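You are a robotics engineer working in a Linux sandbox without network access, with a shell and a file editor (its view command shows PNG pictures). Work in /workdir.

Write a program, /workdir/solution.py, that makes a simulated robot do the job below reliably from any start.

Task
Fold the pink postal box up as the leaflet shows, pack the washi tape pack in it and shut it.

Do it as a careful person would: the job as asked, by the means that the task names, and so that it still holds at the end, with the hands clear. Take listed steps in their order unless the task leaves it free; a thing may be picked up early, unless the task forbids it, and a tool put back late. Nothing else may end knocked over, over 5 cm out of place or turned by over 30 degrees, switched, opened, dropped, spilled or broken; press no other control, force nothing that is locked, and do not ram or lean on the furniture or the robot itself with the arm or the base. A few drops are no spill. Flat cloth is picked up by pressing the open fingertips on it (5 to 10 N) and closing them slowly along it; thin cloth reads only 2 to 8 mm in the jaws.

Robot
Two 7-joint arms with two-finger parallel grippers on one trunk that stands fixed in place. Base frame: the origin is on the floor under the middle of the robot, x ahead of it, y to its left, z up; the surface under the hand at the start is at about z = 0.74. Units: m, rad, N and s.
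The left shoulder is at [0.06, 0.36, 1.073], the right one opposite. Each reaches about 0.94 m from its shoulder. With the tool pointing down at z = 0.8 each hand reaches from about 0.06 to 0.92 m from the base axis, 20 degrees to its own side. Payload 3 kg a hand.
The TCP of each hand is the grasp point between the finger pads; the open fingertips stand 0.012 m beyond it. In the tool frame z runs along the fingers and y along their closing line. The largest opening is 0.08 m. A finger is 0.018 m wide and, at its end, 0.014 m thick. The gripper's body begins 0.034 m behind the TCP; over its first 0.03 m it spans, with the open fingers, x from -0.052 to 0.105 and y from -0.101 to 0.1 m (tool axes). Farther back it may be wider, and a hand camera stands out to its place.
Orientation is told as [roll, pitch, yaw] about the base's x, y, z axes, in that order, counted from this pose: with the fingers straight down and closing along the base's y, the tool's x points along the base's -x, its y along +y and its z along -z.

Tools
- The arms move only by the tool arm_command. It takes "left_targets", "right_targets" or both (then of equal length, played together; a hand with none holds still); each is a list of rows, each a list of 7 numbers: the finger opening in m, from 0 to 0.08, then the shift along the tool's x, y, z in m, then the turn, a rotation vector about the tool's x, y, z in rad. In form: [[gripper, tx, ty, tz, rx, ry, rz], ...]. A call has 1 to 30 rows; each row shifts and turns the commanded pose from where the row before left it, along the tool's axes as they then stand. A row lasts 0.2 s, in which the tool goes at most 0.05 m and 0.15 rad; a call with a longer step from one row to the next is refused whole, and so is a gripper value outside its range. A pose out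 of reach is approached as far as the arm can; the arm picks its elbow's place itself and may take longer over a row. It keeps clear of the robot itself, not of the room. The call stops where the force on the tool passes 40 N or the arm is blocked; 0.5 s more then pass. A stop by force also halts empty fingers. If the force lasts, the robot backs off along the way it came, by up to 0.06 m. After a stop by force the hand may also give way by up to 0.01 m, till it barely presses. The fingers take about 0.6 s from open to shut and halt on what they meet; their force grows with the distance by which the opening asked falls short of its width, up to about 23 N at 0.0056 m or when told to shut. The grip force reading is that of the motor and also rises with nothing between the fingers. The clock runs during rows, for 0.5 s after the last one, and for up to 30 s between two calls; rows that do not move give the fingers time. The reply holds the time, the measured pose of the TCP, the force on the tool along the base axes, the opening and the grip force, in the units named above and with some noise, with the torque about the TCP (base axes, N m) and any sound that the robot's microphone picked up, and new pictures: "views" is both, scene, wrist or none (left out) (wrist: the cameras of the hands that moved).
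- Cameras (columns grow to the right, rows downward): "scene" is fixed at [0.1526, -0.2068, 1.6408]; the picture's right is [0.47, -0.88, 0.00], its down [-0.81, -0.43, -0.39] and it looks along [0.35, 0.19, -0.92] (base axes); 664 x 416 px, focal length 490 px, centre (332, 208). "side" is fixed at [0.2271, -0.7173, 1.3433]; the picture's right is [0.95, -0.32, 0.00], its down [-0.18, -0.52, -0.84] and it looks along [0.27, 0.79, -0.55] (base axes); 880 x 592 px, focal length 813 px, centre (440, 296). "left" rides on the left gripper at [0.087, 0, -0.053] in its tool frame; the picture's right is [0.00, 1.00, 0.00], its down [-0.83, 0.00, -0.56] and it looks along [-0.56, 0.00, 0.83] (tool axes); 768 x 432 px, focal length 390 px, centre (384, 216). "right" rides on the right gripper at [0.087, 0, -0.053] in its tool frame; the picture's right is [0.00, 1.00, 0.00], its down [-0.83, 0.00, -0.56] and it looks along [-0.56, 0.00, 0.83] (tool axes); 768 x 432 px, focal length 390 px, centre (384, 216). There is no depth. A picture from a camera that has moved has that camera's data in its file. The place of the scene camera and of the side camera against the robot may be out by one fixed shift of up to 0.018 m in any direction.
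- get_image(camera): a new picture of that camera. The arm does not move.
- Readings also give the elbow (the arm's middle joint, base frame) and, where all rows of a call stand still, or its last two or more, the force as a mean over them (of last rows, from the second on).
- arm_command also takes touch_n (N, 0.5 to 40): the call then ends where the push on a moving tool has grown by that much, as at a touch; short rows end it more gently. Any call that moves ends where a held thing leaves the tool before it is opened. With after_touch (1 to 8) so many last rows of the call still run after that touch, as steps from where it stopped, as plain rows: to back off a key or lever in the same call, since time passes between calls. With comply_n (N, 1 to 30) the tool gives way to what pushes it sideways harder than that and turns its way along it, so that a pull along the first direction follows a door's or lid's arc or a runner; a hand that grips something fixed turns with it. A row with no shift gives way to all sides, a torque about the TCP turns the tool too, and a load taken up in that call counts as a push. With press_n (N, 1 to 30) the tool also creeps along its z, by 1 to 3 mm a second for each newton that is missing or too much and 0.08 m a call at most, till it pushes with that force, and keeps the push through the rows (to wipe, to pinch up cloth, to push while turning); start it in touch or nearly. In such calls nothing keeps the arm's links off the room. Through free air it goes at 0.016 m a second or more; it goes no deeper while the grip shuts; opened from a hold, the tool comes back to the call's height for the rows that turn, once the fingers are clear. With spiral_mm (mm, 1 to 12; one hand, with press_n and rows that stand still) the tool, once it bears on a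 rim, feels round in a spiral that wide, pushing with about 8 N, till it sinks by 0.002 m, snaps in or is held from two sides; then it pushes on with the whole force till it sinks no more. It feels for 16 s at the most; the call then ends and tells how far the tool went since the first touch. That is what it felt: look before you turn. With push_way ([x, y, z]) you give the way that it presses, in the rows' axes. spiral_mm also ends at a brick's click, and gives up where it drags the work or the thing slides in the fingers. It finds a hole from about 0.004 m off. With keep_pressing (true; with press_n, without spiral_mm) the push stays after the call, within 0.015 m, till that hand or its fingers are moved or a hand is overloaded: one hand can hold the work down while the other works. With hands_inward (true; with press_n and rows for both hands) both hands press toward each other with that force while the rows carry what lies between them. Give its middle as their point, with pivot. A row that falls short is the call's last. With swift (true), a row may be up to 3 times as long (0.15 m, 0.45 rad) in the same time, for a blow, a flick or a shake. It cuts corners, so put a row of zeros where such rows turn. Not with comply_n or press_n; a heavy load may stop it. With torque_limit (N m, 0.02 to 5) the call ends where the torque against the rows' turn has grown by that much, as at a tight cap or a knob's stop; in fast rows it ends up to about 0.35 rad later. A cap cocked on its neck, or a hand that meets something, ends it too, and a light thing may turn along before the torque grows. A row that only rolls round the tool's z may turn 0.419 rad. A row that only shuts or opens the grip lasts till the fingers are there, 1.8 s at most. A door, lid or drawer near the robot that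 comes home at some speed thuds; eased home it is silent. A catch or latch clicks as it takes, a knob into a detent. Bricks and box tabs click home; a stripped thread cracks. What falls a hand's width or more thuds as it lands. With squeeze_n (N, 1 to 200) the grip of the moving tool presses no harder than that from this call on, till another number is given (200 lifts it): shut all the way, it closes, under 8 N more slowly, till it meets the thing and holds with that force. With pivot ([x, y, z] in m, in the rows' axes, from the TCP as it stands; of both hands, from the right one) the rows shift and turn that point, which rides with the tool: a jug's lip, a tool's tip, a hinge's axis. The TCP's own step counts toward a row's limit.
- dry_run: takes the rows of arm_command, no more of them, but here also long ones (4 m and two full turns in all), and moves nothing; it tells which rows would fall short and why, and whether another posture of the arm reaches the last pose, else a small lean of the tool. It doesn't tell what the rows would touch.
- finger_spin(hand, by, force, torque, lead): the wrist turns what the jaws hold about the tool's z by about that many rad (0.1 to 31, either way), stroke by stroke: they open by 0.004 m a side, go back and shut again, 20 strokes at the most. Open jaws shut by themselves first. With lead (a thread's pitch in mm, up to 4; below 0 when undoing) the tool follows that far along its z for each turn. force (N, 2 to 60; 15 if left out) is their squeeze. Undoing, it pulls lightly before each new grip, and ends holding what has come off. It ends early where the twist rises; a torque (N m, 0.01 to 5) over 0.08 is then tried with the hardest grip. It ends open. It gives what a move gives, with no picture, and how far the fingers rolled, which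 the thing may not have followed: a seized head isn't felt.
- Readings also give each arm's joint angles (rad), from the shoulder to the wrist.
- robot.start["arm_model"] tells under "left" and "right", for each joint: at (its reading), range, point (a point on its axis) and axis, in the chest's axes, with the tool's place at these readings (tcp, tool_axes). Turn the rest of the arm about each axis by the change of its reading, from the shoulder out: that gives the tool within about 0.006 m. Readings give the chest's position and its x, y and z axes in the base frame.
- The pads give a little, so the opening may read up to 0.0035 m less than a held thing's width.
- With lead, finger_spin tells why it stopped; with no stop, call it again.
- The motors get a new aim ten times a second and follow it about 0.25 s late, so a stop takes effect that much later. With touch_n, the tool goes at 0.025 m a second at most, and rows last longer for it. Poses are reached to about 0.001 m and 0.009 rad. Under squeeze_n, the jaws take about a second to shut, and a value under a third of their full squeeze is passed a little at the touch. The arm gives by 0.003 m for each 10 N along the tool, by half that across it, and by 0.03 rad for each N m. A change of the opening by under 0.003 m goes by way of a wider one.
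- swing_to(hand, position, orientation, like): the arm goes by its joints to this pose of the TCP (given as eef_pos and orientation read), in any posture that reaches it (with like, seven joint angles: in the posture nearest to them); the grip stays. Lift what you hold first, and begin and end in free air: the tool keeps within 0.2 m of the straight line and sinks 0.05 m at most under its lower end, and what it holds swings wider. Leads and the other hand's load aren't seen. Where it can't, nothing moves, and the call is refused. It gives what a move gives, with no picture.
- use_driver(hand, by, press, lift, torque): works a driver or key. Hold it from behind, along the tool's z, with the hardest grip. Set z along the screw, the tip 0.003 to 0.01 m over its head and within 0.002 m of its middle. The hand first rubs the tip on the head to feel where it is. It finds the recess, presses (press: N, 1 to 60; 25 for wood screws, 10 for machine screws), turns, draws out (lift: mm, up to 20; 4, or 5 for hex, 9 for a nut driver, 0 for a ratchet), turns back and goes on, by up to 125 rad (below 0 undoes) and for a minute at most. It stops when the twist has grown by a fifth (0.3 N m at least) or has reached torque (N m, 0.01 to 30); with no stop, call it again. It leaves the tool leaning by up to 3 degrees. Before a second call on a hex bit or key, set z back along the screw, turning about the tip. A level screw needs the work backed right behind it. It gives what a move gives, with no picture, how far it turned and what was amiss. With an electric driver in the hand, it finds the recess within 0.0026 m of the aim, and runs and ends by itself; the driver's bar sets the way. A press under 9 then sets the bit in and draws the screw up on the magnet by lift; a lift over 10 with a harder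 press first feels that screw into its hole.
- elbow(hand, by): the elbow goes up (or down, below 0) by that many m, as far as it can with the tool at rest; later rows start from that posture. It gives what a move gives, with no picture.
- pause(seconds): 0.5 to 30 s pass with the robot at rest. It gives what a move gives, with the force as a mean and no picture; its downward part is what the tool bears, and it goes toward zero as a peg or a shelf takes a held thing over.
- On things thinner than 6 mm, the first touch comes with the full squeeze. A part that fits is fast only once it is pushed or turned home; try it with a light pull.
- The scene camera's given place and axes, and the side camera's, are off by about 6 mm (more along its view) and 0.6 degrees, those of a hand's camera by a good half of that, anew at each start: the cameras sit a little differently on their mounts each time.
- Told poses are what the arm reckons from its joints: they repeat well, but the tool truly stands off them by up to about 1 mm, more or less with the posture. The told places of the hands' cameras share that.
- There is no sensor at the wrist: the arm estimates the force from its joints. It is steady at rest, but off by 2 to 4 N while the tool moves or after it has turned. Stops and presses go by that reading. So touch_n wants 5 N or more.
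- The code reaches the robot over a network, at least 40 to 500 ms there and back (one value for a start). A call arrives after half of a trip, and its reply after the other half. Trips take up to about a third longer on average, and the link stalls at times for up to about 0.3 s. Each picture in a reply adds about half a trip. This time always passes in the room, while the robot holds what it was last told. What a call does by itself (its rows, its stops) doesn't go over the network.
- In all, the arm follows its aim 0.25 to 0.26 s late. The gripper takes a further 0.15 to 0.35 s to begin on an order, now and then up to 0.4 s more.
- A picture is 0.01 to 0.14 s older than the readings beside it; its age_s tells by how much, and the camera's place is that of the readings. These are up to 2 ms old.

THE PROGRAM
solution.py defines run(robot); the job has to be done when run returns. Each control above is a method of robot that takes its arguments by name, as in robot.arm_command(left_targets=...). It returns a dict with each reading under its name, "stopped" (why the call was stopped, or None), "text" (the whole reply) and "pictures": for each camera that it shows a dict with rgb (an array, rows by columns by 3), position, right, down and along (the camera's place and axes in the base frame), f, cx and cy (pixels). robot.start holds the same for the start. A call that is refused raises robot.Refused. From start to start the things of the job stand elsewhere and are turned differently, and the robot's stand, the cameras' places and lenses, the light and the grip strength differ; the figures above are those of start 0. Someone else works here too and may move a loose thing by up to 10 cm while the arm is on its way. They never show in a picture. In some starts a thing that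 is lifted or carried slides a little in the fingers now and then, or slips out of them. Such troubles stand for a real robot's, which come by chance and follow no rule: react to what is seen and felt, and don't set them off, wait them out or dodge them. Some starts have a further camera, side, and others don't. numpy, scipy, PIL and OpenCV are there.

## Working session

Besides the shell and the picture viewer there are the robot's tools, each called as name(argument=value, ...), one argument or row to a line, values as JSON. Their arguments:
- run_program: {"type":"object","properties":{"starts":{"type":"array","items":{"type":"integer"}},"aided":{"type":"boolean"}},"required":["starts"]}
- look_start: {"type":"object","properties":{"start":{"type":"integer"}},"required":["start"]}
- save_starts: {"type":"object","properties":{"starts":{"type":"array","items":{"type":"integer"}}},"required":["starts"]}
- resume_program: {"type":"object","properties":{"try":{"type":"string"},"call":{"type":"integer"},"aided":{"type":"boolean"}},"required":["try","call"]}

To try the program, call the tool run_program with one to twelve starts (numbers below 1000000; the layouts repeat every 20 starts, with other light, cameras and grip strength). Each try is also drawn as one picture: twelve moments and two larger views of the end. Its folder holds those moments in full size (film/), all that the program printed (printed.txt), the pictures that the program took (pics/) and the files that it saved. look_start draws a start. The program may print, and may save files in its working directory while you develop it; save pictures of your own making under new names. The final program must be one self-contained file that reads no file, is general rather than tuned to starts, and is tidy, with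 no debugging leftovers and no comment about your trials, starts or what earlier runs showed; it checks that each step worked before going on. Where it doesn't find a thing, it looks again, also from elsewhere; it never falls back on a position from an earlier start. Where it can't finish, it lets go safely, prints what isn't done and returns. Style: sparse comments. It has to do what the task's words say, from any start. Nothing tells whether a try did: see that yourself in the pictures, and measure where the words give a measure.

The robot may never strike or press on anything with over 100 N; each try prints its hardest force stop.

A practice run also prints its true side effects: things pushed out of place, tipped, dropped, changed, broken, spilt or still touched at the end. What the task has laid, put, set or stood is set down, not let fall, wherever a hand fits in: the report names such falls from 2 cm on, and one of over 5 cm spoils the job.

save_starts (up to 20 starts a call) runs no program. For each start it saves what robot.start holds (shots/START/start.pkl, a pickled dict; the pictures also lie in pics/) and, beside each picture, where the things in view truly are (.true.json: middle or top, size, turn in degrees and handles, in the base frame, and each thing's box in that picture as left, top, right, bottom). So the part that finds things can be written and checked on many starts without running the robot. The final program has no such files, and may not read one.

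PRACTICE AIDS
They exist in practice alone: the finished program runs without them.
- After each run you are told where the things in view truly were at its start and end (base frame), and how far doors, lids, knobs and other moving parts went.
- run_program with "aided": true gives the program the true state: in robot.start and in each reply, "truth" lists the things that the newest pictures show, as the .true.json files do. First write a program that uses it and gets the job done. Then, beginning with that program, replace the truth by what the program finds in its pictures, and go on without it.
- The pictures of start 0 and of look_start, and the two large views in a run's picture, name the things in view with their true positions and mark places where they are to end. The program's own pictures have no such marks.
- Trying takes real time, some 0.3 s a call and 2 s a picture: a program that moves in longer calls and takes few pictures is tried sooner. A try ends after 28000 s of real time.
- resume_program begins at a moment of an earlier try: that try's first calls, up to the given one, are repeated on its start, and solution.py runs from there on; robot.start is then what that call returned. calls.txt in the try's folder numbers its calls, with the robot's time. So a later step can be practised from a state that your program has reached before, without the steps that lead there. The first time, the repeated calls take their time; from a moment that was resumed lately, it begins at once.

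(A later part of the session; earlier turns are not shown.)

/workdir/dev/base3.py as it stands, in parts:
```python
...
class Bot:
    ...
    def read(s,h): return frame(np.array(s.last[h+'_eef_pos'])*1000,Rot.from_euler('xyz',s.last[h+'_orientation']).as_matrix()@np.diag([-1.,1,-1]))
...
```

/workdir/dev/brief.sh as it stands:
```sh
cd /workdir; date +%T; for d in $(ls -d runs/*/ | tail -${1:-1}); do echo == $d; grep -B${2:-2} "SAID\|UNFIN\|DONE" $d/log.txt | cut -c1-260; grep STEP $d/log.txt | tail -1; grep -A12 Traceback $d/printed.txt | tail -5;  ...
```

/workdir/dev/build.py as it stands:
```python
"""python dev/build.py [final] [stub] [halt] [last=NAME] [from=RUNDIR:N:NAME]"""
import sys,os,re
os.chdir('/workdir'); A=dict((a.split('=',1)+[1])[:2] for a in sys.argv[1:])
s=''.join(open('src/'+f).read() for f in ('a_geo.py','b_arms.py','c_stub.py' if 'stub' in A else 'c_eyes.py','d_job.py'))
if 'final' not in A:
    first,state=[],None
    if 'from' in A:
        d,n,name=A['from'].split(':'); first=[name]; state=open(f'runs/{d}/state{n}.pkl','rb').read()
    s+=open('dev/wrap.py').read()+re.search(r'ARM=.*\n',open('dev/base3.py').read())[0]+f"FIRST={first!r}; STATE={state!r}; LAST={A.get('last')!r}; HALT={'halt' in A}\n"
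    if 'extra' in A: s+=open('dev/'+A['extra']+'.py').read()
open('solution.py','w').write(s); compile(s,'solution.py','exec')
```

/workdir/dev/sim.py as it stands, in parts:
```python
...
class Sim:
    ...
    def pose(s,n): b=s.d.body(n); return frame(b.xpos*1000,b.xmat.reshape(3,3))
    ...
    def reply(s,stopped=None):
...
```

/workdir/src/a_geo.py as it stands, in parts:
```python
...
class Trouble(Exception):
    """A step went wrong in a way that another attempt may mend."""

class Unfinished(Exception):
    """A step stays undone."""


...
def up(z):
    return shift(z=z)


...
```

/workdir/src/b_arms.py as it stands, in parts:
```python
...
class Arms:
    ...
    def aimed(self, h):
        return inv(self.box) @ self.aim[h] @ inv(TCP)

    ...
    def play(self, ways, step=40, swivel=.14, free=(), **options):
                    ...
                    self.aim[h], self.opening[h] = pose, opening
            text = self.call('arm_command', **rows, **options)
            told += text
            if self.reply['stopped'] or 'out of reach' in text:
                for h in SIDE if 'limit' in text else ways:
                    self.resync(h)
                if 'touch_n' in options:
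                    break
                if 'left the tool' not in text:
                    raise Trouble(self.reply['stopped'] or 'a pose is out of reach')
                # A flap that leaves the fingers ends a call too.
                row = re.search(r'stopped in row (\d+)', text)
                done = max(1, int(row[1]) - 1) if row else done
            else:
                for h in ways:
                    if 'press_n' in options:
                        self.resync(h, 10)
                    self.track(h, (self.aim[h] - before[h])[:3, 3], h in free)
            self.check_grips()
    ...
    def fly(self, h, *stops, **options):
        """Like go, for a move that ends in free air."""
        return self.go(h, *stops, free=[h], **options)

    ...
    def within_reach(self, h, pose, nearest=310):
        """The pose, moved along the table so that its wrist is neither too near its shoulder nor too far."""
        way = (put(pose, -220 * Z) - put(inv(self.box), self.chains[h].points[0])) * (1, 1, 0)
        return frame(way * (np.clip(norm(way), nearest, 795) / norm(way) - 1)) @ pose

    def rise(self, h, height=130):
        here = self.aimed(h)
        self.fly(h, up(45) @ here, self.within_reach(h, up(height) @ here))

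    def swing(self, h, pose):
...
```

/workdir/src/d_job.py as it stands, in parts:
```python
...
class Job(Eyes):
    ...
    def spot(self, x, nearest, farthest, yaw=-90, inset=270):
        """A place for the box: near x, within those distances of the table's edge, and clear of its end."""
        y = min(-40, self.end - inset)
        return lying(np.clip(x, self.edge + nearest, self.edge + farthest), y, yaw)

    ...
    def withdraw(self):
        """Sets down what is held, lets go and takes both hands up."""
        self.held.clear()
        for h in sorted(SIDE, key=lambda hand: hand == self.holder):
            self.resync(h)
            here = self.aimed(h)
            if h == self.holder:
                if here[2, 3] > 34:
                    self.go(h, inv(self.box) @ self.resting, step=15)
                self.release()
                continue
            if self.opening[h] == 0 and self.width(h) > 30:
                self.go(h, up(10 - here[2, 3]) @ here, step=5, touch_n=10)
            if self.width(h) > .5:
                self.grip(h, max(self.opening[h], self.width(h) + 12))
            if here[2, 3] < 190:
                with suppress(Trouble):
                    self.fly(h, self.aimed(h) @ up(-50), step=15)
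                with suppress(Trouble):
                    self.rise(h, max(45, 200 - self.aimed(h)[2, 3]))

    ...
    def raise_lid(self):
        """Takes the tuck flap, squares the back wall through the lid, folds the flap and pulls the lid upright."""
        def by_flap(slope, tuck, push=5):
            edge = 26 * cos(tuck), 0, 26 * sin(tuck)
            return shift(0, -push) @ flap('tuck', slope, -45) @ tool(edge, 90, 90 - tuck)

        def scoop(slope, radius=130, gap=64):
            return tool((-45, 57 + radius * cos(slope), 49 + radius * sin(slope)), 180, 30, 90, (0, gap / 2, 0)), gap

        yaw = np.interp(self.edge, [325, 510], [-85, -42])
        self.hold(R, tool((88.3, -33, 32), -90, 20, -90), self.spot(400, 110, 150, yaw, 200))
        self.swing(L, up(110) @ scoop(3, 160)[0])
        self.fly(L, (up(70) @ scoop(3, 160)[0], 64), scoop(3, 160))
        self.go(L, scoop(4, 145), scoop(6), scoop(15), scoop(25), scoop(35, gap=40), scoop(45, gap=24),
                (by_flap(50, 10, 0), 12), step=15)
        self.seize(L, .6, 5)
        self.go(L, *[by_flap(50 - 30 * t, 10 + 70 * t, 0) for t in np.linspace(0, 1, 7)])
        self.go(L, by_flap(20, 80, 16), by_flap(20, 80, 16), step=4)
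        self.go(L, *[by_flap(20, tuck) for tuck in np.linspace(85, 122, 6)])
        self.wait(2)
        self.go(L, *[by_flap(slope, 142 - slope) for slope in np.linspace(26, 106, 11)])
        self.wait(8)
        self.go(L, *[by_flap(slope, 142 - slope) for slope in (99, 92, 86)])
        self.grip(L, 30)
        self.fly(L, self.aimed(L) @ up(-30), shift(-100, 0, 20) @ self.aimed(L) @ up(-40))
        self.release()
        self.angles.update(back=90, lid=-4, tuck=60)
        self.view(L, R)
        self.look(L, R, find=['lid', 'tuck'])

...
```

```bash
cd /workdir && python - <<'E'
s=open('src/a_geo.py').read()
s=s.replace('''class Unfinished(''','''class OutOfReach(Trouble):
    """A hand stopped short of its pose."""


class Unfinished(''')
open('src/a_geo.py','w').write(s)
s=open('src/b_arms.py').read()
s=s.replace('''                if 'left the tool' not in text:
                    raise Trouble(self.reply['stopped'] or 'a pose is out of reach')
''','''                if not self.reply['stopped']:
                    raise OutOfReach('a pose is out of reach')
                if 'left the tool' not in text:
                    raise Trouble(self.reply['stopped'])
''').replace('''        self.fly(h, up(45) @ here, self.within_reach(h, up(height) @ here))
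''','''        with suppress(OutOfReach):
            self.fly(h, up(45) @ here, self.within_reach(h, up(height) @ here))
''')
open('src/b_arms.py','w').write(s)
s=open('src/d_job.py').read()
s=s.replace("[325, 510], [-85, -42]","[325, 510], [-75, -42]").replace("self.spot(400, 110, 150, yaw, 200)","self.spot(400, 110, 135, yaw, 200)")
s=s.replace('''                with suppress(Trouble):
                    self.fly(h, self.aimed(h) @ up(-50), step=15)
                with suppress(Trouble):
                    self.rise''','''                with suppress(OutOfReach):
                    self.fly(h, self.aimed(h) @ up(-50), step=15)
                self.rise''')
open('src/d_job.py','w').write(s)
E
python dev/build.py stub; grep -B2 "SAID\|DONE" /tmp/w18/log.txt | cut -c1-250 | head -30; grep STEP /tmp/w18/log.txt | cut -c1-100
```

```text
  318:405 raise_lid+15 l[-45 139 151] e[0.0 0.0 0.0] F[0 0 0] g-1.1 |[0 0 1] 0/0
TROUBLE the left hand has missed its grip
SAID folding the tuck flap: the left hand has missed its grip
--
  340:424 raise_lid+15 l[-45 139 151] e[0.0 0.0 0.0] F[0 0 0] g-1.1 |[0 0 1] 0/0
TROUBLE the left hand has missed its grip
SAID folding the tuck flap: the left hand has missed its grip
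--
  362:444 raise_lid+15 l[-45 139 151] e[0.0 0.0 0.0] F[0 0 0] g-1.1 |[0 0 1] -0/0
TROUBLE the left hand has missed its grip
SAID folding the tuck flap: the left hand has missed its grip
--
  384:463 raise_lid+15 l[-45 139 151] e[0.0 0.0 0.0] F[0 0 0] g-1.1 |[0 0 1] 0/0
TROUBLE the left hand has missed its grip
SAID folding the tuck flap: the left hand has missed its grip
--
  406:482 raise_lid+15 l[-45 139 151] e[0.0 0.0 0.0] F[0 0 0] g-1.1 |[0 0 1] -0/0
TROUBLE the left hand has missed its grip
SAID folding the tuck flap: the left hand has missed its grip
STEP finding the box 0 {'box': [0.0, 0.0, 0.0], 'edge': None, 'end': None, 'holder': None, 'locked':
STEP moving the pack aside 15 {'box': [684.0, -105.0, 162.0], 'edge': 525, 'end': 175, 'holder': Non
STEP folding the front wall 27 {'box': [684.0, -105.0, 162.0], 'edge': 525, 'end': 175, 'holder': No
STEP folding the back wall 105 {'box': [601.7, -130.1, -92.1], 'edge': 525, 'end': 175, 'holder': No
STEP folding the right back ear in 130 {'box': [605.0, -94.2, -92.0], 'edge': 525, 'end': 175, 'hold
STEP folding the right front ear in 150 {'box': [629.9, -94.4, -69.9], 'edge': 525, 'end': 175, 'hol
STEP folding the left back ear in 160 {'box': [629.7, -94.3, -70.1], 'edge': 525, 'end': 175, 'holde
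STEP folding the left front ear in 183 {'box': [630.1, -170.2, -90.1], 'edge': 525, 'end': 175, 'hol
STEP locking the left side wall 193 {'box': [629.9, -170.3, -89.9], 'edge': 525, 'end': 175, 'holder
STEP locking the right side wall 211 {'box': [629.9, -170.5, -89.9], 'edge': 525, 'end': 175, 'holde
STEP folding the right lid wing 242 {'box': [629.9, -94.9, -70.1], 'edge': 525, 'end': 175, 'holder'
STEP folding the left lid wing 256 {'box': [629.8, -94.4, -69.9], 'edge': 525, 'end': 175, 'holder':
STEP packing the washi tape 283 {'box': [630.0, -90.5, -90.1], 'edge': 525, 'end': 175, 'holder': 'r
STEP folding the tuck flap 303 {'box': [630.0, -90.5, -90.1], 'edge': 525, 'end': 175, 'holder': Non
```

run_program(
  starts=[18],
  aided=true,
)

```text
start 18: the program ran to its end; ended at 314 s after 223 calls; force stops 0; side effects: none; picture: runs/075_start18/film.png
truly, at the start (base frame, m): pink postal box middle [0.684, -0.105, 0.741], turned 162.0 degrees; washi tape pack middle [0.702, 0.075, 0.75], turned -124.0 degrees; pink postal box inside top [0.683, -0.109, 0.742], turned 162.0 degrees; pink postal box lid middle [0.636, -0.251, 0.741], turned to -0.0 degrees (shut 90.0, open 0.0); pink postal box tuck flap middle [0.613, -0.321, 0.741], turned to -0.0 degrees (shut 90.0, open 0.0); pink postal box right lid wing middle [0.54, -0.222, 0.741], turned to 0.0 degrees (shut 90.0, open 0.0); pink postal box back wall middle [0.66, -0.179, 0.741], turned to -0.0 degrees (shut 90.0, open 0.0); pink postal box left lid wing middle [0.731, -0.284, 0.741], turned to 0.0 degrees (shut 90.0, open 0.0); pink postal box right back ear middle [0.554, -0.142, 0.741], turned to 0.0 degrees (shut 90.0, open 0.0); pink postal box left back ear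 middle [0.766, -0.211, 0.741], turned to 0.0 degrees (shut 90.0, open 0.0); letter peg middle [0.67, -0.5, 0.767], turned -90.0 degrees; pink postal box right outer wall middle [0.574, -0.069, 0.741], turned to -0.0 degrees (shut 90.0, open 0.0); pink postal box right wall top middle [0.549, -0.061, 0.741], turned to -0.0 degrees (shut 90.0, open 0.0); letter peg middle [0.725, -0.5, 0.767], turned -90.0 degrees; pink postal box left outer wall middle [0.793, -0.14, 0.741], turned to -0.0 degrees (shut 90.0, open 0.0); pink postal box right inner wall middle [0.525, -0.053, 0.741], turned to -0.0 degrees (shut 90.0, open 0.0)
truly, at the end (base frame, m): pink postal box middle [0.604, -0.095, 0.741], turned -92.0 degrees; washi tape pack middle [0.8, 0.127, 0.75], turned 0.0 degrees; pink postal box inside top [0.608, -0.095, 0.742], turned -92.0 degrees; pink postal box front wall middle [0.549, -0.093, 0.765], turned to 86.0 degrees (shut 90.0, open 0.0); pink postal box right front ear middle [0.546, -0.205, 0.763], turned to -0.4 degrees (shut 90.0, open 0.0); pink postal box left front ear middle [0.553, 0.018, 0.763], turned to -0.4 degrees (shut 90.0, open 0.0); pink postal box right outer wall middle [0.601, -0.21, 0.741], turned to 0.4 degrees (shut 90.0, open 0.0); pink postal box right lid wing middle [0.757, -0.2, 0.742], turned to 1.1 degrees (shut 90.0, open 0.0); pink postal box back wall middle [0.682, -0.097, 0.741], turned to -0.0 degrees (shut 90.0, open 0.0); pink postal box right wall top middle [0.6, -0.236, 0.741], turned to -0.3 degrees (shut 90.0, open 0.0); pink postal box right back ear middle [0.677, -0.209, 0.741], turned to 0.1 degrees (shut 90.0, open 0.0); pink postal box left outer wall middle [0.608, 0.02, 0.741], turned to 0.2 degrees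 (shut 90.0, open 0.0); pink postal box lid middle [0.758, -0.1, 0.741], turned to 0.2 degrees (shut 90.0, open 0.0); pink postal box right inner wall middle [0.599, -0.262, 0.741], turned to -0.4 degrees (shut 90.0, open 0.0); pink postal box left wall top middle [0.609, 0.046, 0.741], turned to 0.0 degrees (shut 90.0, open 0.0); pink postal box tuck flap middle [0.831, -0.102, 0.742], turned to 1.4 degrees (shut 90.0, open 0.0)
truly, parts that move: pink postal box lid turns from 90 (shut) to 0 (open) degrees: -0 at the start, -0 to 2 on the way, 0.2 at the end; pink postal box tuck flap turns from 90 (shut) to 0 (open) degrees: -0 at the start, -0 to 1.4 on the way, 1.4 at the end; pink postal box right lid wing turns from 90 (shut) to 0 (open) degrees: 0 at the start, 0 to 3.1 on the way, 1.1 at the end; pink postal box back wall turns from 90 (shut) to 0 (open) degrees: -0 at the start, -0.1 to 3.1 on the way, -0 at the end; pink postal box left lid wing turns from 90 (shut) to 0 (open) degrees: 0 at the start, 0 to 0.2 on the way, 0.1 at the end; pink postal box right back ear turns from 90 (shut) to 0 (open) degrees: 0 at the start, -0.2 to 0.6 on the way, 0.1 at the end; pink postal box left back ear turns from 90 (shut) to 0 (open) degrees: 0 at the start, 0 to 0.3 on the way, 0.3 at the end; pink postal box right outer wall turns from 90 (shut) to 0 (open) degrees: -0 at the start, -1.4 to 0.5 on the way, 0.4 at the end
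```

```bash
cd /workdir && sh dev/brief.sh 1 | cut -c1-250 | head -40
```

```text
04:05:52
== runs/075_start18/
  120:190 fold_back+27 l[20 -52 79] e[1.3 1.3 30.1] F[-1 1 0] g1.8 r[91 150 95] e[-9.7 18.4 -36.5] F[1 1 -1] g69.8 |[1 0 56] 0/5 front=98 !!right hand out of reach, approached as far as the arm can: row 8 (row 8: the arm is stretched; short by 0.007 
TROUBLE a pose is out of reach
SAID folding the back wall: a pose is out of reach
--
  144:220 fold_back+27 l[17 -52 78] e[0.3 1.4 30.0] F[0 2 -1] g1.8 r[91 149 95] e[-9.8 17.6 -36.6] F[0 1 0] g69.8 |[-1 0 55] 0/5 front=98 !!right hand out of reach, approached as far as the arm can: row 8 (row 8: the arm is stretched; short by 0.008 
TROUBLE a pose is out of reach
SAID folding the back wall: a pose is out of reach
--
  168:249 fold_back+27 l[19 -52 78] e[0.2 1.4 29.9] F[-1 1 0] g1.8 r[91 151 95] e[-9.5 19.4 -36.6] F[0 2 0] g69.8 |[0 0 55] 0/5 front=98 !!right hand out of reach, approached as far as the arm can: row 8 (row 8: the arm is stretched; short by 0.008 
TROUBLE a pose is out of reach
SAID folding the back wall: a pose is out of reach
--
  192:276 fold_back+27 l[18 -53 79] e[0.2 1.4 30.4] F[0 1 0] g1.8 r[91 150 94] e[-10.2 18.3 -37.1] F[1 2 0] g69.8 |[0 -1 56] 0/5 front=98 !!right hand out of reach, approached as far as the arm can: row 8 (row 8: the arm is stretched; short by 0.008 
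TROUBLE a pose is out of reach
SAID folding the back wall: a pose is out of reach
--
  216:305 fold_back+27 l[17 -52 78] e[-0.2 1.2 30.6] F[0 2 -1] g1.8 r[91 149 95] e[-9.8 17.4 -35.9] F[-1 2 -2] g69.8 |[0 0 56] 0/5 front=99 !!right hand out of reach, approached as far as the arm can: row 8 (row 8: the arm is stretched; short by 0.00
TROUBLE a pose is out of reach
SAID folding the back wall: a pose is out of reach
UNFINISHED folding the back wall, folding the right back ear in, foldin
STEP folding the back wall 106 {'box': [600.0, -130.0, -91.0], 'edge': 525, 'end': 175, 'holder': None, 'locked': set()}
```

```bash
cd /workdir && sed -n 14,200p dev/sim.py | cut -c1-330; grep -c '!!' /tmp/w18/log.txt; grep '{' /tmp/w18/log.txt | grep -v STEP | cut -c1-260 | head -40
```

```text
class Arm:
    def __init__(s,m):
        s.q0=np.array(m['at']); s.q=s.q0.copy(); s.lim=np.array(m['range']); o=np.array([0,0,1072.8])
        s.pt=np.array(m['point'])*1000+o; s.ax=np.array(m['axis']); s.ax/=np.linalg.norm(s.ax,axis=1)[:,None]
        s.T0=frame(np.array(m['tcp'])*1000+o,Rot.from_matrix(np.array(m['tool_axes']).T).as_matrix())
    def fk(s,q):
        Rs=Rot.from_rotvec(s.ax*(q-s.q0)[:,None]).as_matrix(); T=np.eye(4); P=[]; A=[]
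        for i in range(7):
            P.append(put(T,s.pt[i])); A.append(T[:3,:3]@s.ax[i]); T=T@frame(s.pt[i]-Rs[i]@s.pt[i],Rs[i])
        return T@s.T0,np.array(P),np.array(A)
    def ik(s,goal):
        for it in range(25):
            T,P,A=s.fk(s.q); e=np.r_[(goal[:3,3]-T[:3,3])/1000,Rot.from_matrix(goal[:3,:3]@T[:3,:3].T).as_rotvec()*.3]
            if np.abs(e).max()<2e-4: break
            J=np.r_[np.cross(A,T[:3,3]-P).T/1000,A.T*.3]
            dq=J.T@np.linalg.solve(J@J.T+1e-4*np.eye(6),e)
            blocked=((s.q+dq<s.lim[:,0])|(s.q+dq>s.lim[:,1]))
            if blocked.any() and it%2: J[:,blocked]=0; dq=J.T@np.linalg.solve(J@J.T+1e-4*np.eye(6),e)
            s.q=np.clip(s.q+np.clip(dq,-.2,.2),*s.lim.T)
        return np.linalg.norm(e)*1000
    def caps(s):
        T,P,A=s.fk(s.q); z=T[:3,2]
        return [(P[0]-Z*330,P[0],75),(P[0],P[2],65),(P[2],P[3],65),(P[3],P[4],60),(P[4],P[6]-107*z,55),(P[6]-150*z,P[6]-20*z,48),(P[4]-np.sign(P[0,1])*A[5]*75,P[4]-np.sign(P[0,1])*A[5]*65+(P[3]-P[4])*.35,50)]
class Refused(Exception): pass
class Sim:
    Refused=Refused
    def __init__(s,box=(360,-100,-90),ang={},pack=(578,98,55,10),start=16,k=100,mu=.5,hands=None,latched=(),leaf=660,fmu=.9,xf=275,yl=175):
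        st=pickle.load(open(f'/workdir/shots/{start}/start.pkl','rb'))
        s.arm={h:Arm(st['arm_model'][h]) for h in (L,R)}; s.meshes={}; s.model=st['arm_model']
        def geom(name,pts,extra=''):
            s.meshes[name]=np.array(pts,float); return f'<geom name="{name}" type="mesh" mesh="{name}" {extra}/>'
        f=lambda v:' '.join(f'{x:.6g}' for x in np.ravel(v))
        s.len={}
        def body(n):
            par,at,ax,pts=PANELS[n]; pts=np.array(pts)
            area=abs(np.sum(pts[:,0]*np.roll(pts[:,1],1)-pts[:,1]*np.roll(pts[:,0],1)))/2
            o=f'<body name="{n}">'
            if par is None: o+='<freejoint/>'
            else:
                l=np.ptp(pts[:,0 if ax[0] else 1])/177; s.len[n]=l
                o+=f'<joint name="{n}" pos="{f(np.array(at)/1000)}" axis="{f(ax)}" stiffness="{k/13*l*.0573}" frictionloss="{k*l*.00007}" damping="{l*.004}" armature="2e-5" solimpfriction=".999 .999 .001" solreffriction=".004 1"/>'
            o+=geom(n,[(a,b,z) for a,b in pts for z in (.1,1.9)],f'mass="{max(area*5.3e-7,.0005)}" contype="1" conaffinity="15"')
            return o+''.join(body(c) for c in PANELS if PANELS[c][0]==n)+'</body>'
        w=body('base')+'<body name="pack"><freejoint/>'+geom('pack',cube((-62,62),(-22,22),(-10,10)),'mass=".04" contype="1" conaffinity="15"')+'</body>'
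        eq=act=''
        for h,ct in ((L,2),(R,4)):
            c=f'contype="{ct}" conaffinity="{15-ct}"'
            w+=f'<body name="{h}" gravcomp="1"><freejoint/><inertial pos="0 0 0" mass="4" diaginertia=".05 .05 .05"/>'+''.join(geom(h[0].upper()+n,p,c) for n,p in HAND.items())
            for sg,n in ((1,'p'),(-1,'m')):
                w+=f'<body name="{h}{n}" gravcomp="1"><joint name="{h}{n}" type="slide" axis="0 {sg} 0" range="0 .04" damping="300" armature="1"/>'+geom(h[0].upper()+'f'+n,np.array(FING)*(1,sg,1),c+' mass=".02" friction="%s"'%fmu)+'</body>'
                act+=f'<position joint="{h}{n}" kp="8200" forcerange="-23 23"/>'
            w+='</body>'; eq+=f'<joint joint1="{h}p" joint2="{h}m" solref=".004 1" solimp=".99 .99 .001"/>'
        for q in 'lr': eq+=''.join(f'<joint name="{q}{n}" joint1="{q}{n}" polycoef="1.5708 0 0 0 0" solref=".01 1" solimp=".999 .999 .001" active="false"/>' for n in ('O','T','I','fe','be'))
        eq+='<joint name="lockF" joint1="F" polycoef="1.5708 0 0 0 0" solref=".01 1" solimp=".999 .999 .001" active="%s"/>'%str(len(latched)==2).lower()
        s.xf=xf; s.yl=yl; c='contype="8" conaffinity="7"'
        fixed=f'<geom name="table" type="box" size=".31 .6 .02" pos="{xf/1000+.31} {yl/1000-.6} .72" {c}/>'+geom('PLATE',cube((-100,150),(-500,500),(700,740)),c)+geom('PEGS',cube((xf+120,xf+280),(yl-703,yl-647),(740,760))+cube((xf+137,xf+263),(yl-683,yl-667),(788,)),c)+geom('SIGN',cube((xf+408,xf+601),(yl-510,yl-70),(740,))+cube
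        xml=f'''<mujoco><option timestep=".001" cone="elliptic" impratio="10" integrator="implicitfast"><flag multiccd="enable"/></option>
<default><geom friction="{mu}" solref=".004 1" solimp=".99 .999 .0005"/></default>
<asset>{''.join(f'<mesh name="{n}" vertex="{f(p/1000)}"/>' for n,p in s.meshes.items())}</asset>
<worldbody>{fixed}{w}</worldbody><equality>{eq}</equality><actuator>{act}</actuator></mujoco>'''
        s.m=m=mujoco.MjModel.from_xml_string(xml); s.d=d=mujoco.MjData(m)
        s.names=list(s.len); s.adr=np.array([m.joint(n).qposadr[0] for n in s.names])
        s.jid=[m.joint(n).id for n in s.names]; s.My=k*np.array([s.len[n] for n in s.names]); s.peak=np.array([13+abs(np.ravel(ang.get(n,0))[-1])/.6 for n in s.names])
        s.place('base',shift(box[0],box[1],740)@turn(Z,box[2])); s.place('pack',shift(pack[0],pack[1],740+pack[3])@turn(Z,pack[2]))
        for n,a in ang.items():
            a=a if isinstance(a,tuple) else (a,a*.95); i=m.joint(n).qposadr[0]; d.qpos[i]=np.radians(a[0]); m.qpos_spring[i]=np.radians(a[1])
        for q,sg in (('l',-1),('r',1)):
            i=m.equality(q+'O').id; d.eq_active[i:i+5]=q in latched
        s.aim={}; s.g={}; s.keep={}; s.sq={L:23,R:23}; s.leaf=leaf
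        for h in (L,R):
            a=s.arm[h]; T=a.T0
            if hands and h in hands:
                D=inv(T)@hands[h]@shift(z=-TIP); r=Rot.from_matrix(D[:3,:3]).as_rotvec()
                for t in np.linspace(0,1,20): a.ik(T@frame(D[:3,3]*t,Rot.from_rotvec(r*t).as_matrix()))
                T=T@D
            s.aim[h]=T; s.g[h]=.08; s.place(h,T@shift(z=TIP)); d.joint(h+'p').qpos=d.joint(h+'m').qpos=.04
        s.bid={h:m.body(h).id for h in (L,R)}; s.dof={h:m.body(h).dofadr[0] for h in (L,R)}
        s.gname=[m.geom(i).name for i in range(m.ngeom)]; s.shots=[]
        mujoco.mj_forward(m,d); s.notes={}; s.run(s.aim,.2); s.start=s.reply()
    def place(s,n,T):
        a=s.m.jnt_qposadr[s.m.body(n).jntadr[0]]; s.d.qpos[a:a+7]=[*T[:3,3]/1000,*np.roll(Rot.from_matrix(T[:3,:3]).as_quat(),1)]
    def pose(s,n): b=s.d.body(n); return frame(b.xpos*1000,b.xmat.reshape(3,3))
    def run(s,to,dt):
        m,d=s.m,s.d; N=int(dt/.005); tr={}; ts=np.arange(1,N+1)/N; e=np.zeros(3); f6=np.zeros(6)
        for h in (L,R):
            a=s.aim[h]; b=to.get(h,a); r=Rot.from_matrix(a[:3,:3])*Rot.from_rotvec(Rot.from_matrix(a[:3,:3].T@b[:3,:3]).as_rotvec()*ts[:,None])
            p=(a[:3,3]+(b[:3,3]-a[:3,3])*ts[:,None]+r.apply([0,0,TIP]))/1000
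            tr[h]=(p,np.roll(r.as_quat(),1,axis=1),(p[-1]-p[0])/dt*N/(N-1),Rot.from_matrix(a[:3,:3].T@b[:3,:3]).as_rotvec()/dt)
        d.ctrl[:]=np.repeat([s.g[h]/2 if s.g[h]>0 else -.003 for h in (L,R)],2)
        m.actuator_forcerange[:,0]=np.repeat([-min(23,s.sq[h]) for h in (L,R)],2)
        for i in range(N):
            for h,(p,q,v,w) in tr.items():
                b=s.bid[h]; k=s.dof[h]; mujoco.mju_subQuat(e,q[i],d.xquat[b])
                d.qfrc_applied[k:k+3]=4500*(p[i]-d.xpos[b])+250*(v-d.qvel[k:k+3])
                d.qfrc_applied[k+3:k+6]=60*e+3*(w-d.qvel[k+3:k+6])
            mujoco.mj_step(m,d,5)
            if i%4: continue
            th=np.degrees(d.qpos[s.adr]); t0=np.degrees(m.qpos_spring[s.adr])
            s.peak=np.maximum(s.peak,abs(th)); gap=13+.43*(s.peak-13); m.jnt_stiffness[s.jid]=s.My/gap*.0573
            rev=np.minimum(gap,36); t0=np.clip(t0+(th-t0)*.02/90,th-np.where(t0>=0,gap,rev),th+np.where(t0<=0,gap,rev)); m.qpos_spring[s.adr]=np.radians(t0)
            for q,sg in (('l',-1),('r',1)):
                j=m.equality(q+'O').id
                if not d.eq_active[j] and th[s.names.index(q+'O')]>80 and np.linalg.norm(put(s.pose(q+'I'),(sg*190.8,0,1))-put(s.pose('base'),(sg*85.9,0,2)))<2.5 and th[s.names.index(q+'T')]>84: d.eq_active[j:j+3]=1; s.notes['sound click '+q]=0
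            s.F={L:np.zeros(3),R:np.zeros(3)}
            for j in range(d.ncon):
                c=d.contact[j]; a,b=s.gname[c.geom1],s.gname[c.geom2]
                for x,y,sg in ((a,b,-1),(b,a,1)):
                    if x[0] in 'LR':
                        mujoco.mj_contactForce(m,d,j,f6); s.F[L if x[0]=='L' else R]+=sg*c.frame.reshape(3,3).T@f6[:3]
                        key=(x[:2] if x[1]=='f' else x.upper())+':'+y; s.notes[key]=max(s.notes.get(key,0),f6[0])
        s.aim.update(to)
    def reply(s,stopped=None):
        r={'t':s.d.time,'stopped':stopped,'pictures':{c:None for c in ('scene','side',L,R)}}
        for h in (L,R):
            T=s.pose(h)@shift(z=-TIP); r[h+'_eef_pos']=T[:3,3]/1000; r[h+'_orientation']=Rot.from_matrix(T[:3,:3]@np.diag([-1.,1,-1])).as_euler('xyz')
            r[h+'_force']=s.F[h]; r[h+'_torque']=np.zeros(3); r[h+'_grip_width']=2*s.d.joint(h+'p').qpos[0]; r[h+'_finger_force']=-s.d.actuator_force[0 if h==L else 2]; r[h+'_joint angles']=s.arm[h].q
        tr=[]
        for n,name,z in (('base','pink postal box',1),('pack','washi tape pack',0)):
            T=s.pose(n); tr.append({'name':name,'centre':put(T,(0,0,z))/1000,'yaw':atan(T[1,0],T[0,0]),'tilt':round(np.degrees(np.arccos(min(1,T[2,2]))))})
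        LN=dict(F='front wall',B='back wall',lid='lid',tk='tuck flap',**{q[0]+a:q+' '+b for q in (L,R) for a,b in dict(fe='front ear',be='back ear',O='outer wall',T='wall top',I='inner wall',w='lid wing').items()})
        tr+=[{'name':'pink postal box '+LN[n],'now':a} for n,a in zip(s.names,np.degrees(s.d.qpos[s.adr]))]+[{'name':'letter rack','centre':[(s.xf+200)/1000,(s.yl-675)/1000]}]
        r['chest position']=[0,0,1.0728]; r['chest axes']=np.eye(3); r['arm_model']=s.model
        r['truth']=tr; r['angles']=dict(zip(s.names,np.degrees(s.d.qpos[s.adr])))
        r['text']='t:'+(f'\n{stopped}' if stopped else '')+''.join('\n'+k for k in s.notes if 'sound' in k)
        r['notes']={k:v for k,v in s.notes.items() if 'sound' not in k}; s.notes={}
        return r
    def arm_command(s,left_targets=None,right_targets=None,press_n=None,push_way=None,squeeze_n=None,touch_n=None,**kw):
        W={h:x for h,x in ((L,left_targets),(R,right_targets)) if x}
        for h in W:
            if squeeze_n: s.sq[h]=squeeze_n
        for rows in zip(*W.values()):
            to={}; dt=.2
            for h,row in zip(W,rows):
                to[h]=s.aim[h]@frame(np.array(row[1:4])*1000,Rot.from_rotvec(row[4:]).as_matrix())
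                if row[0]!=s.g[h] and np.abs(row[1:]).max()<1e-6: dt=.8
                s.g[h]=row[0]
                if press_n:
                    way=s.aim[h][:3,:3]@(push_way or Z); to[h]=frame(way*np.clip((press_n+s.F[h]@way)/5,-2,2))@to[h]
                e=s.arm[h].ik(to[h]); a=s.arm[h]; mg=np.minimum(a.q-a.lim[:,0],a.lim[:,1]-a.q)
                if e>1: s.notes[h[0].upper()+'REACH']=max(e,s.notes.get(h[0].upper()+'REACH',0))
                if mg.min()<.1: s.notes[f'{h[0].upper()}JOINT{mg.argmin()+1}']=mg.min()
            A,B=s.arm[L].caps(),s.arm[R].caps(); gap=min(seg(a[0],a[1],b[0],b[1])-a[2]-b[2] for a in A[2:] for b in B[2:])
            if gap<25: s.notes['ARMGAP']=min(gap,s.notes.get('ARMGAP',99))
            s.run(to,dt)
            for h in (L,R):
                if np.linalg.norm(s.F[h])>40 or (touch_n and h in W and np.linalg.norm(s.F[h])>touch_n):
                    s.aim={k:s.pose(k)@shift(z=-TIP) for k in (L,R)}; s.run({},.3)
                    return s.reply(f'stopped {h}: '+('touch' if touch_n else 'force limit'))
        if press_n and not kw.get('keep_pressing'):
            for h in W: s.aim[h]=s.pose(h)@shift(z=-TIP)
        s.run({},.3); return s.reply()
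    def swing_to(s,hand,position,orientation,like):
        T=frame(np.array(position)*1000,Rot.from_euler('xyz',orientation).as_matrix()@np.diag([-1.,1,-1])); s.arm[hand].q=np.array(like)
        s.run({hand:T},1.5); s.run({},.3); return s.reply()
    def pause(s,seconds):
        s.run({},.3); th=s.d.qpos[s.adr]; s.m.qpos_spring[s.adr]+=(th-s.m.qpos_spring[s.adr])*seconds/90; s.d.time+=seconds; return s.reply()
    def get_image(s,camera):
        if camera=='side': s.shots.append(s.draw())
        return s.reply()
    def draw(s,size=300):
        c=put(s.pose('base'),(0,40,60)); out=[]
        for az,el in ((-80,12),(-160,35)):
            al=-np.array([cos(az)*cos(el),sin(az)*cos(el),sin(el)]); rt=np.cross(al,Z); rt/=np.linalg.norm(rt); M=np.array([rt,np.cross(al,rt),al])
            im=np.full((size,size*4//3,3),235,np.uint8); zb=np.full(im.shape[:2],1e9); yy,xx=np.mgrid[:size,:size*4//3]
            for n,p in s.meshes.items():
                if n in ('PLATE','SIGN'): continue
                P=(put(s.pose(s.m.body(s.m.geom(n).bodyid[0]).name),p)-c)@M.T*size/330+(size*2/3,size/2,0); H=ConvexHull(P)
                col=np.array((90,140,230) if n[0]=='L' else (90,200,120) if n[0]=='R' else (200,200,60) if n=='pack' else (245,140,150))
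                for t,e in zip(H.simplices,H.equations):
                    if e[2]>-1e-3: continue
                    mk=cv2.fillConvexPoly(np.zeros(zb.shape,np.uint8),np.int32(P[t,:2]*16),1,shift=4)>0
                    z=np.clip(-(e[0]*xx+e[1]*yy+e[3])/e[2],P[t,2].min(),P[t,2].max()); mk&=z<zb; zb[mk]=z[mk]
                    im[mk]=col*(.6+.4*(e[:3]@M@[-.3,-.5,.8]))
            out.append(im)
        return np.vstack(out)
    def save(s,name='s'):
        if s.shots: cv2.imwrite(f'/workdir/pics/{name}.png',np.hstack(s.shots[-5:])[...,::-1])
6
  41:39 feel+5 l[152.0 -71.3 0.0] e[0.0 0.0 1.5] F[0 0 0] g-1.1 |[0 0 1] -0/0 !!stopped left: touch {Lf:table=1}
  43:43 feel+5 r[-157.8 73.5 0.0] e[0.0 0.0 1.5] F[0 0 0] g-1.1 |[0 0 1] -0/0 !!stopped right: touch {Rf:table=1}
  66:65 slide+30 l[-157 -74 4] e[0.0 0.0 0.0] F[0 0 0] g-1.1 r[153 72 4] e[0.0 0.0 0.0] F[0 0 0] g-1.1 |[0 0 1] -0/0 {LJOINT2=0}
  67:68 feel+5 l[-157.1 -73.6 0.0] e[0.0 0.0 1.5] F[0 0 0] g-1.1 |[0 0 1] -0/0 !!stopped left: touch {LJOINT2=0 Lf:table=1}
  68:68 feel+7 l[-157.1 -73.6 4.0] e[0.0 0.0 0.0] F[0 0 0] g-1.1 |[0 0 1] -0/0 {LJOINT2=0}
  69:69 slide+38 l[-153.1 -69.6 0.8] e[0.0 0.0 0.0] F[0 0 0] g-1.1 r[149.5 68.2 1.1] e[0.0 0.0 0.0] F[0 0 0] g-1.1 |[0 0 1] -0/0 {LJOINT2=0}
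  70:71 slide+38 l[-131.4 -93.9 0.8] e[0.0 0.0 0.0] F[0 0 0] g-1.1 r[138.5 99.2 1.1] e[0.0 0.0 0.0] F[0 0 0] g-1.1 |[6 4 1] 9/0 {LJOINT2=0}
  71:72 slide+38 l[-104.2 -113.0 0.8] e[0.0 0.0 0.0] F[0 0 0] g-1.1 r[125.1 130.5 1.1] e[0.0 0.0 0.0] F[0 0 0] g-1.1 |[12 10 1] 21/0 {LJOINT2=0}
  72:74 slide+38 l[-73.1 -125.8 0.8] e[0.0 0.0 0.0] F[0 0 0] g-1.1 r[106.0 158.2 1.1] e[0.0 0.0 0.0] F[0 0 0] g-1.1 |[17 17 1] 32/0 {LJOINT2=0}
  73:75 slide+38 l[-39.5 -131.7 0.8] e[0.0 0.0 0.0] F[0 0 0] g-1.1 r[82.4 181.0 1.1] e[0.0 0.0 0.0] F[0 0 0] g-1.1 |[21 26 1] 43/0 {LJOINT2=0}
  74:77 slide+38 l[-5.3 -131.6 0.8] e[0.0 0.0 0.0] F[0 0 0] g-1.1 r[55.3 196.9 1.1] e[0.0 0.0 0.0] F[0 0 0] g-1.1 |[23 33 1] 54/0 {LJOINT2=0}
  75:78 slide+38 l[30.6 -130.8 0.8] e[0.0 0.0 0.0] F[0 0 0] g-1.1 r[26.0 204.2 1.1] e[0.0 0.0 0.0] F[0 0 0] g-1.1 |[25 38 1] 66/0 {LJOINT2=0}
  76:80 slide+38 l[66.5 -123.2 0.8] e[0.0 0.0 0.0] F[0 0 0] g-1.1 r[-3.7 205.2 1.1] e[0.0 0.0 0.0] F[0 0 0] g-1.1 |[26 42 1] 77/0 {LJOINT2=0}
  77:81 rise+2 l[-154 -67 131] e[0.0 0.0 0.0] F[0 0 0] g-1.1 |[0 6 1] -2/0 {LJOINT2=0}
  119:135 fold_back+27 l[18 -53 48] e[0.0 -0.1 -0.1] F[0 0 0] g1.7 r[101 132 131] e[0.0 0.1 0.0] F[0 0 0] g70.0 |[0 -3 38] -0/19 front=109 back=4 lid=3 {Lf:F=29 RREACH=139 RJOINT2=0}
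  120:137 fold_back+30 r[102 149 104] e[0.0 0.1 -0.1] F[0 0 0] g5.0 |[0 -3 38] -0/19 {RREACH=125 RJOINT2=0}
  121:138 fold_back+31 r[102 149 104] e[0.0 -0.1 -0.1] F[4 10 2] g1.6 |[1 -2 37] -0/17 back=6 lid=5 rw=-2 {RREACH=127}
  122:143 pleat+8 l[18 -60 27] e[-0.2 -0.5 -0.3] F[-1 -5 1] g1.7 r[102 57 67] e[0.4 1.1 4.0] F[0 5 18] g1.8 |[-1 -1 1] -0/0 front=78 back=149 lid=-106 lbe=-8 rbe=-8 {RREACH=129 ARMGAP=-5 Rf:rw=39}
  124:175 pleat+8 l[18 -56 28] e[0.2 0.4 0.0] F[1 2 0] g1.7 r[102 106 86] e[-0.2 -0.4 -0.1] F[-1 -2 -1] g1.7 |[-1 0 3] -0/1 front=83 back=87 lid=-53 rw=0 lbe=-3 rbe=-3 {RREACH=76}
  126:177 fold_back+36 r[102 106 86] e[0.0 0.0 0.0] F[0 0 0] g50.0 |[-1 0 1] -0/0 back=97 lid=-71 {RREACH=79}
  127:178 fold_back+37 r[162 106 166] e[0.0 0.0 0.0] F[0 0 0] g50.0 |[-1 0 1] -0/0 {RREACH=75}
  145:196 fold_ear+15 r[66 26 17] e[0.1 -0.2 0.1] F[0 -1 1] g-1.1 |[-1 0 1] 0/0 back=88 rbe=150 {RJOINT2=0 Lf:F=32 Rf:rbe=35 RBLK:rw=2}
  147:201 fold_ear+17 r[149 39 148] e[0.0 0.0 0.0] F[0 0 0] g-1.1 |[-1 0 1] 0/0 back=90 rbe=87 {RJOINT2=0}
  236:309 fold_side+32 r[88.6 -15.3 3.9] e[-0.2 -0.3 9.9] F[0 0 1] g7.6 |[0 0 1] -0/0 back=89 !!stopped right: touch {RBODY:rT=9}
  248:322 fold_wing+10 r[94 113 82] e[0.4 0.1 0.1] F[1 0 0] g5.5 |[-1 0 1] 0/0 rw=63 {Lf:F=26}
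  250:325 fold_wing+12 r[45 119 40] e[0.2 0.3 0.5] F[0 1 3] g18.1 |[-1 0 1] 0/0 back=86 lid=-105 rw=159 {RREACH=18 ARMGAP=10}
  252:332 fold_wing+14 r[80 111 92] e[0.0 0.0 0.0] F[0 0 0] g18.0 |[-1 0 1] 0/0 back=88 lid=-82 rw=94 {RREACH=1810 ARMGAP=-98 RJOINT4=0 RJOINT1=0 RJOINT6=0}
  253:333 fold_wing+15 r[120 111 192] e[0.0 0.0 0.0] F[0 0 0] g18.0 |[-1 0 1] 0/0 {RREACH=329 RJOINT5=0}
  277:358 fold_wing+12 l[-45 119 40] e[-0.2 0.2 0.5] F[-1 1 2] g18.1 |[1 0 1] -0/0 back=86 lid=-106 lw=158 {LREACH=91}
  279:366 fold_wing+14 l[-80 111 92] e[0.0 0.0 0.0] F[0 0 0] g18.0 |[1 0 1] -0/0 back=89 lid=-85 lw=93 {LREACH=1814 LJOINT4=0 ARMGAP=-89 LJOINT1=0}
  280:367 fold_wing+15 l[-120 111 192] e[0.0 0.0 0.0] F[0 0 0] g18.0 |[1 0 1] -0/0 {LREACH=681 LJOINT6=0 LJOINT5=0}
  293:377 lift_pack+11 l[-218 169 10] e[0.0 0.0 0.0] F[0 0 0] g75.0 |[0 0 1] 0/0 {LJOINT2=0}
  294:378 lift_pack+12 l[-218 169 10] e[0.0 0.0 0.0] F[0 0 0] g44.0 |[0 0 1] 0/0 {LJOINT2=0}
  295:381 pack_tape+9 l[-200 -1 24] e[0.0 0.0 -0.1] F[0 0 0] g44.0 |[0 0 1] 0/0 {LJOINT2=0}
  298:384 pack_tape+11 l[0 -1 20] e[0.0 0.0 0.0] F[0 0 0] g44.0 |[0 0 1] 0/0 {LJOINT2=0}
  299:385 set_pack+1 l[0 -1 12] e[0.0 0.0 0.0] F[0 0 0] g44.0 |[0 0 1] 0/0 {LJOINT2=0}
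  300:386 set_pack+2 l[0 -1 12] e[0.0 0.0 0.1] F[0 0 0] g52.0 |[0 0 1] 0/0 {LJOINT2=0}
```

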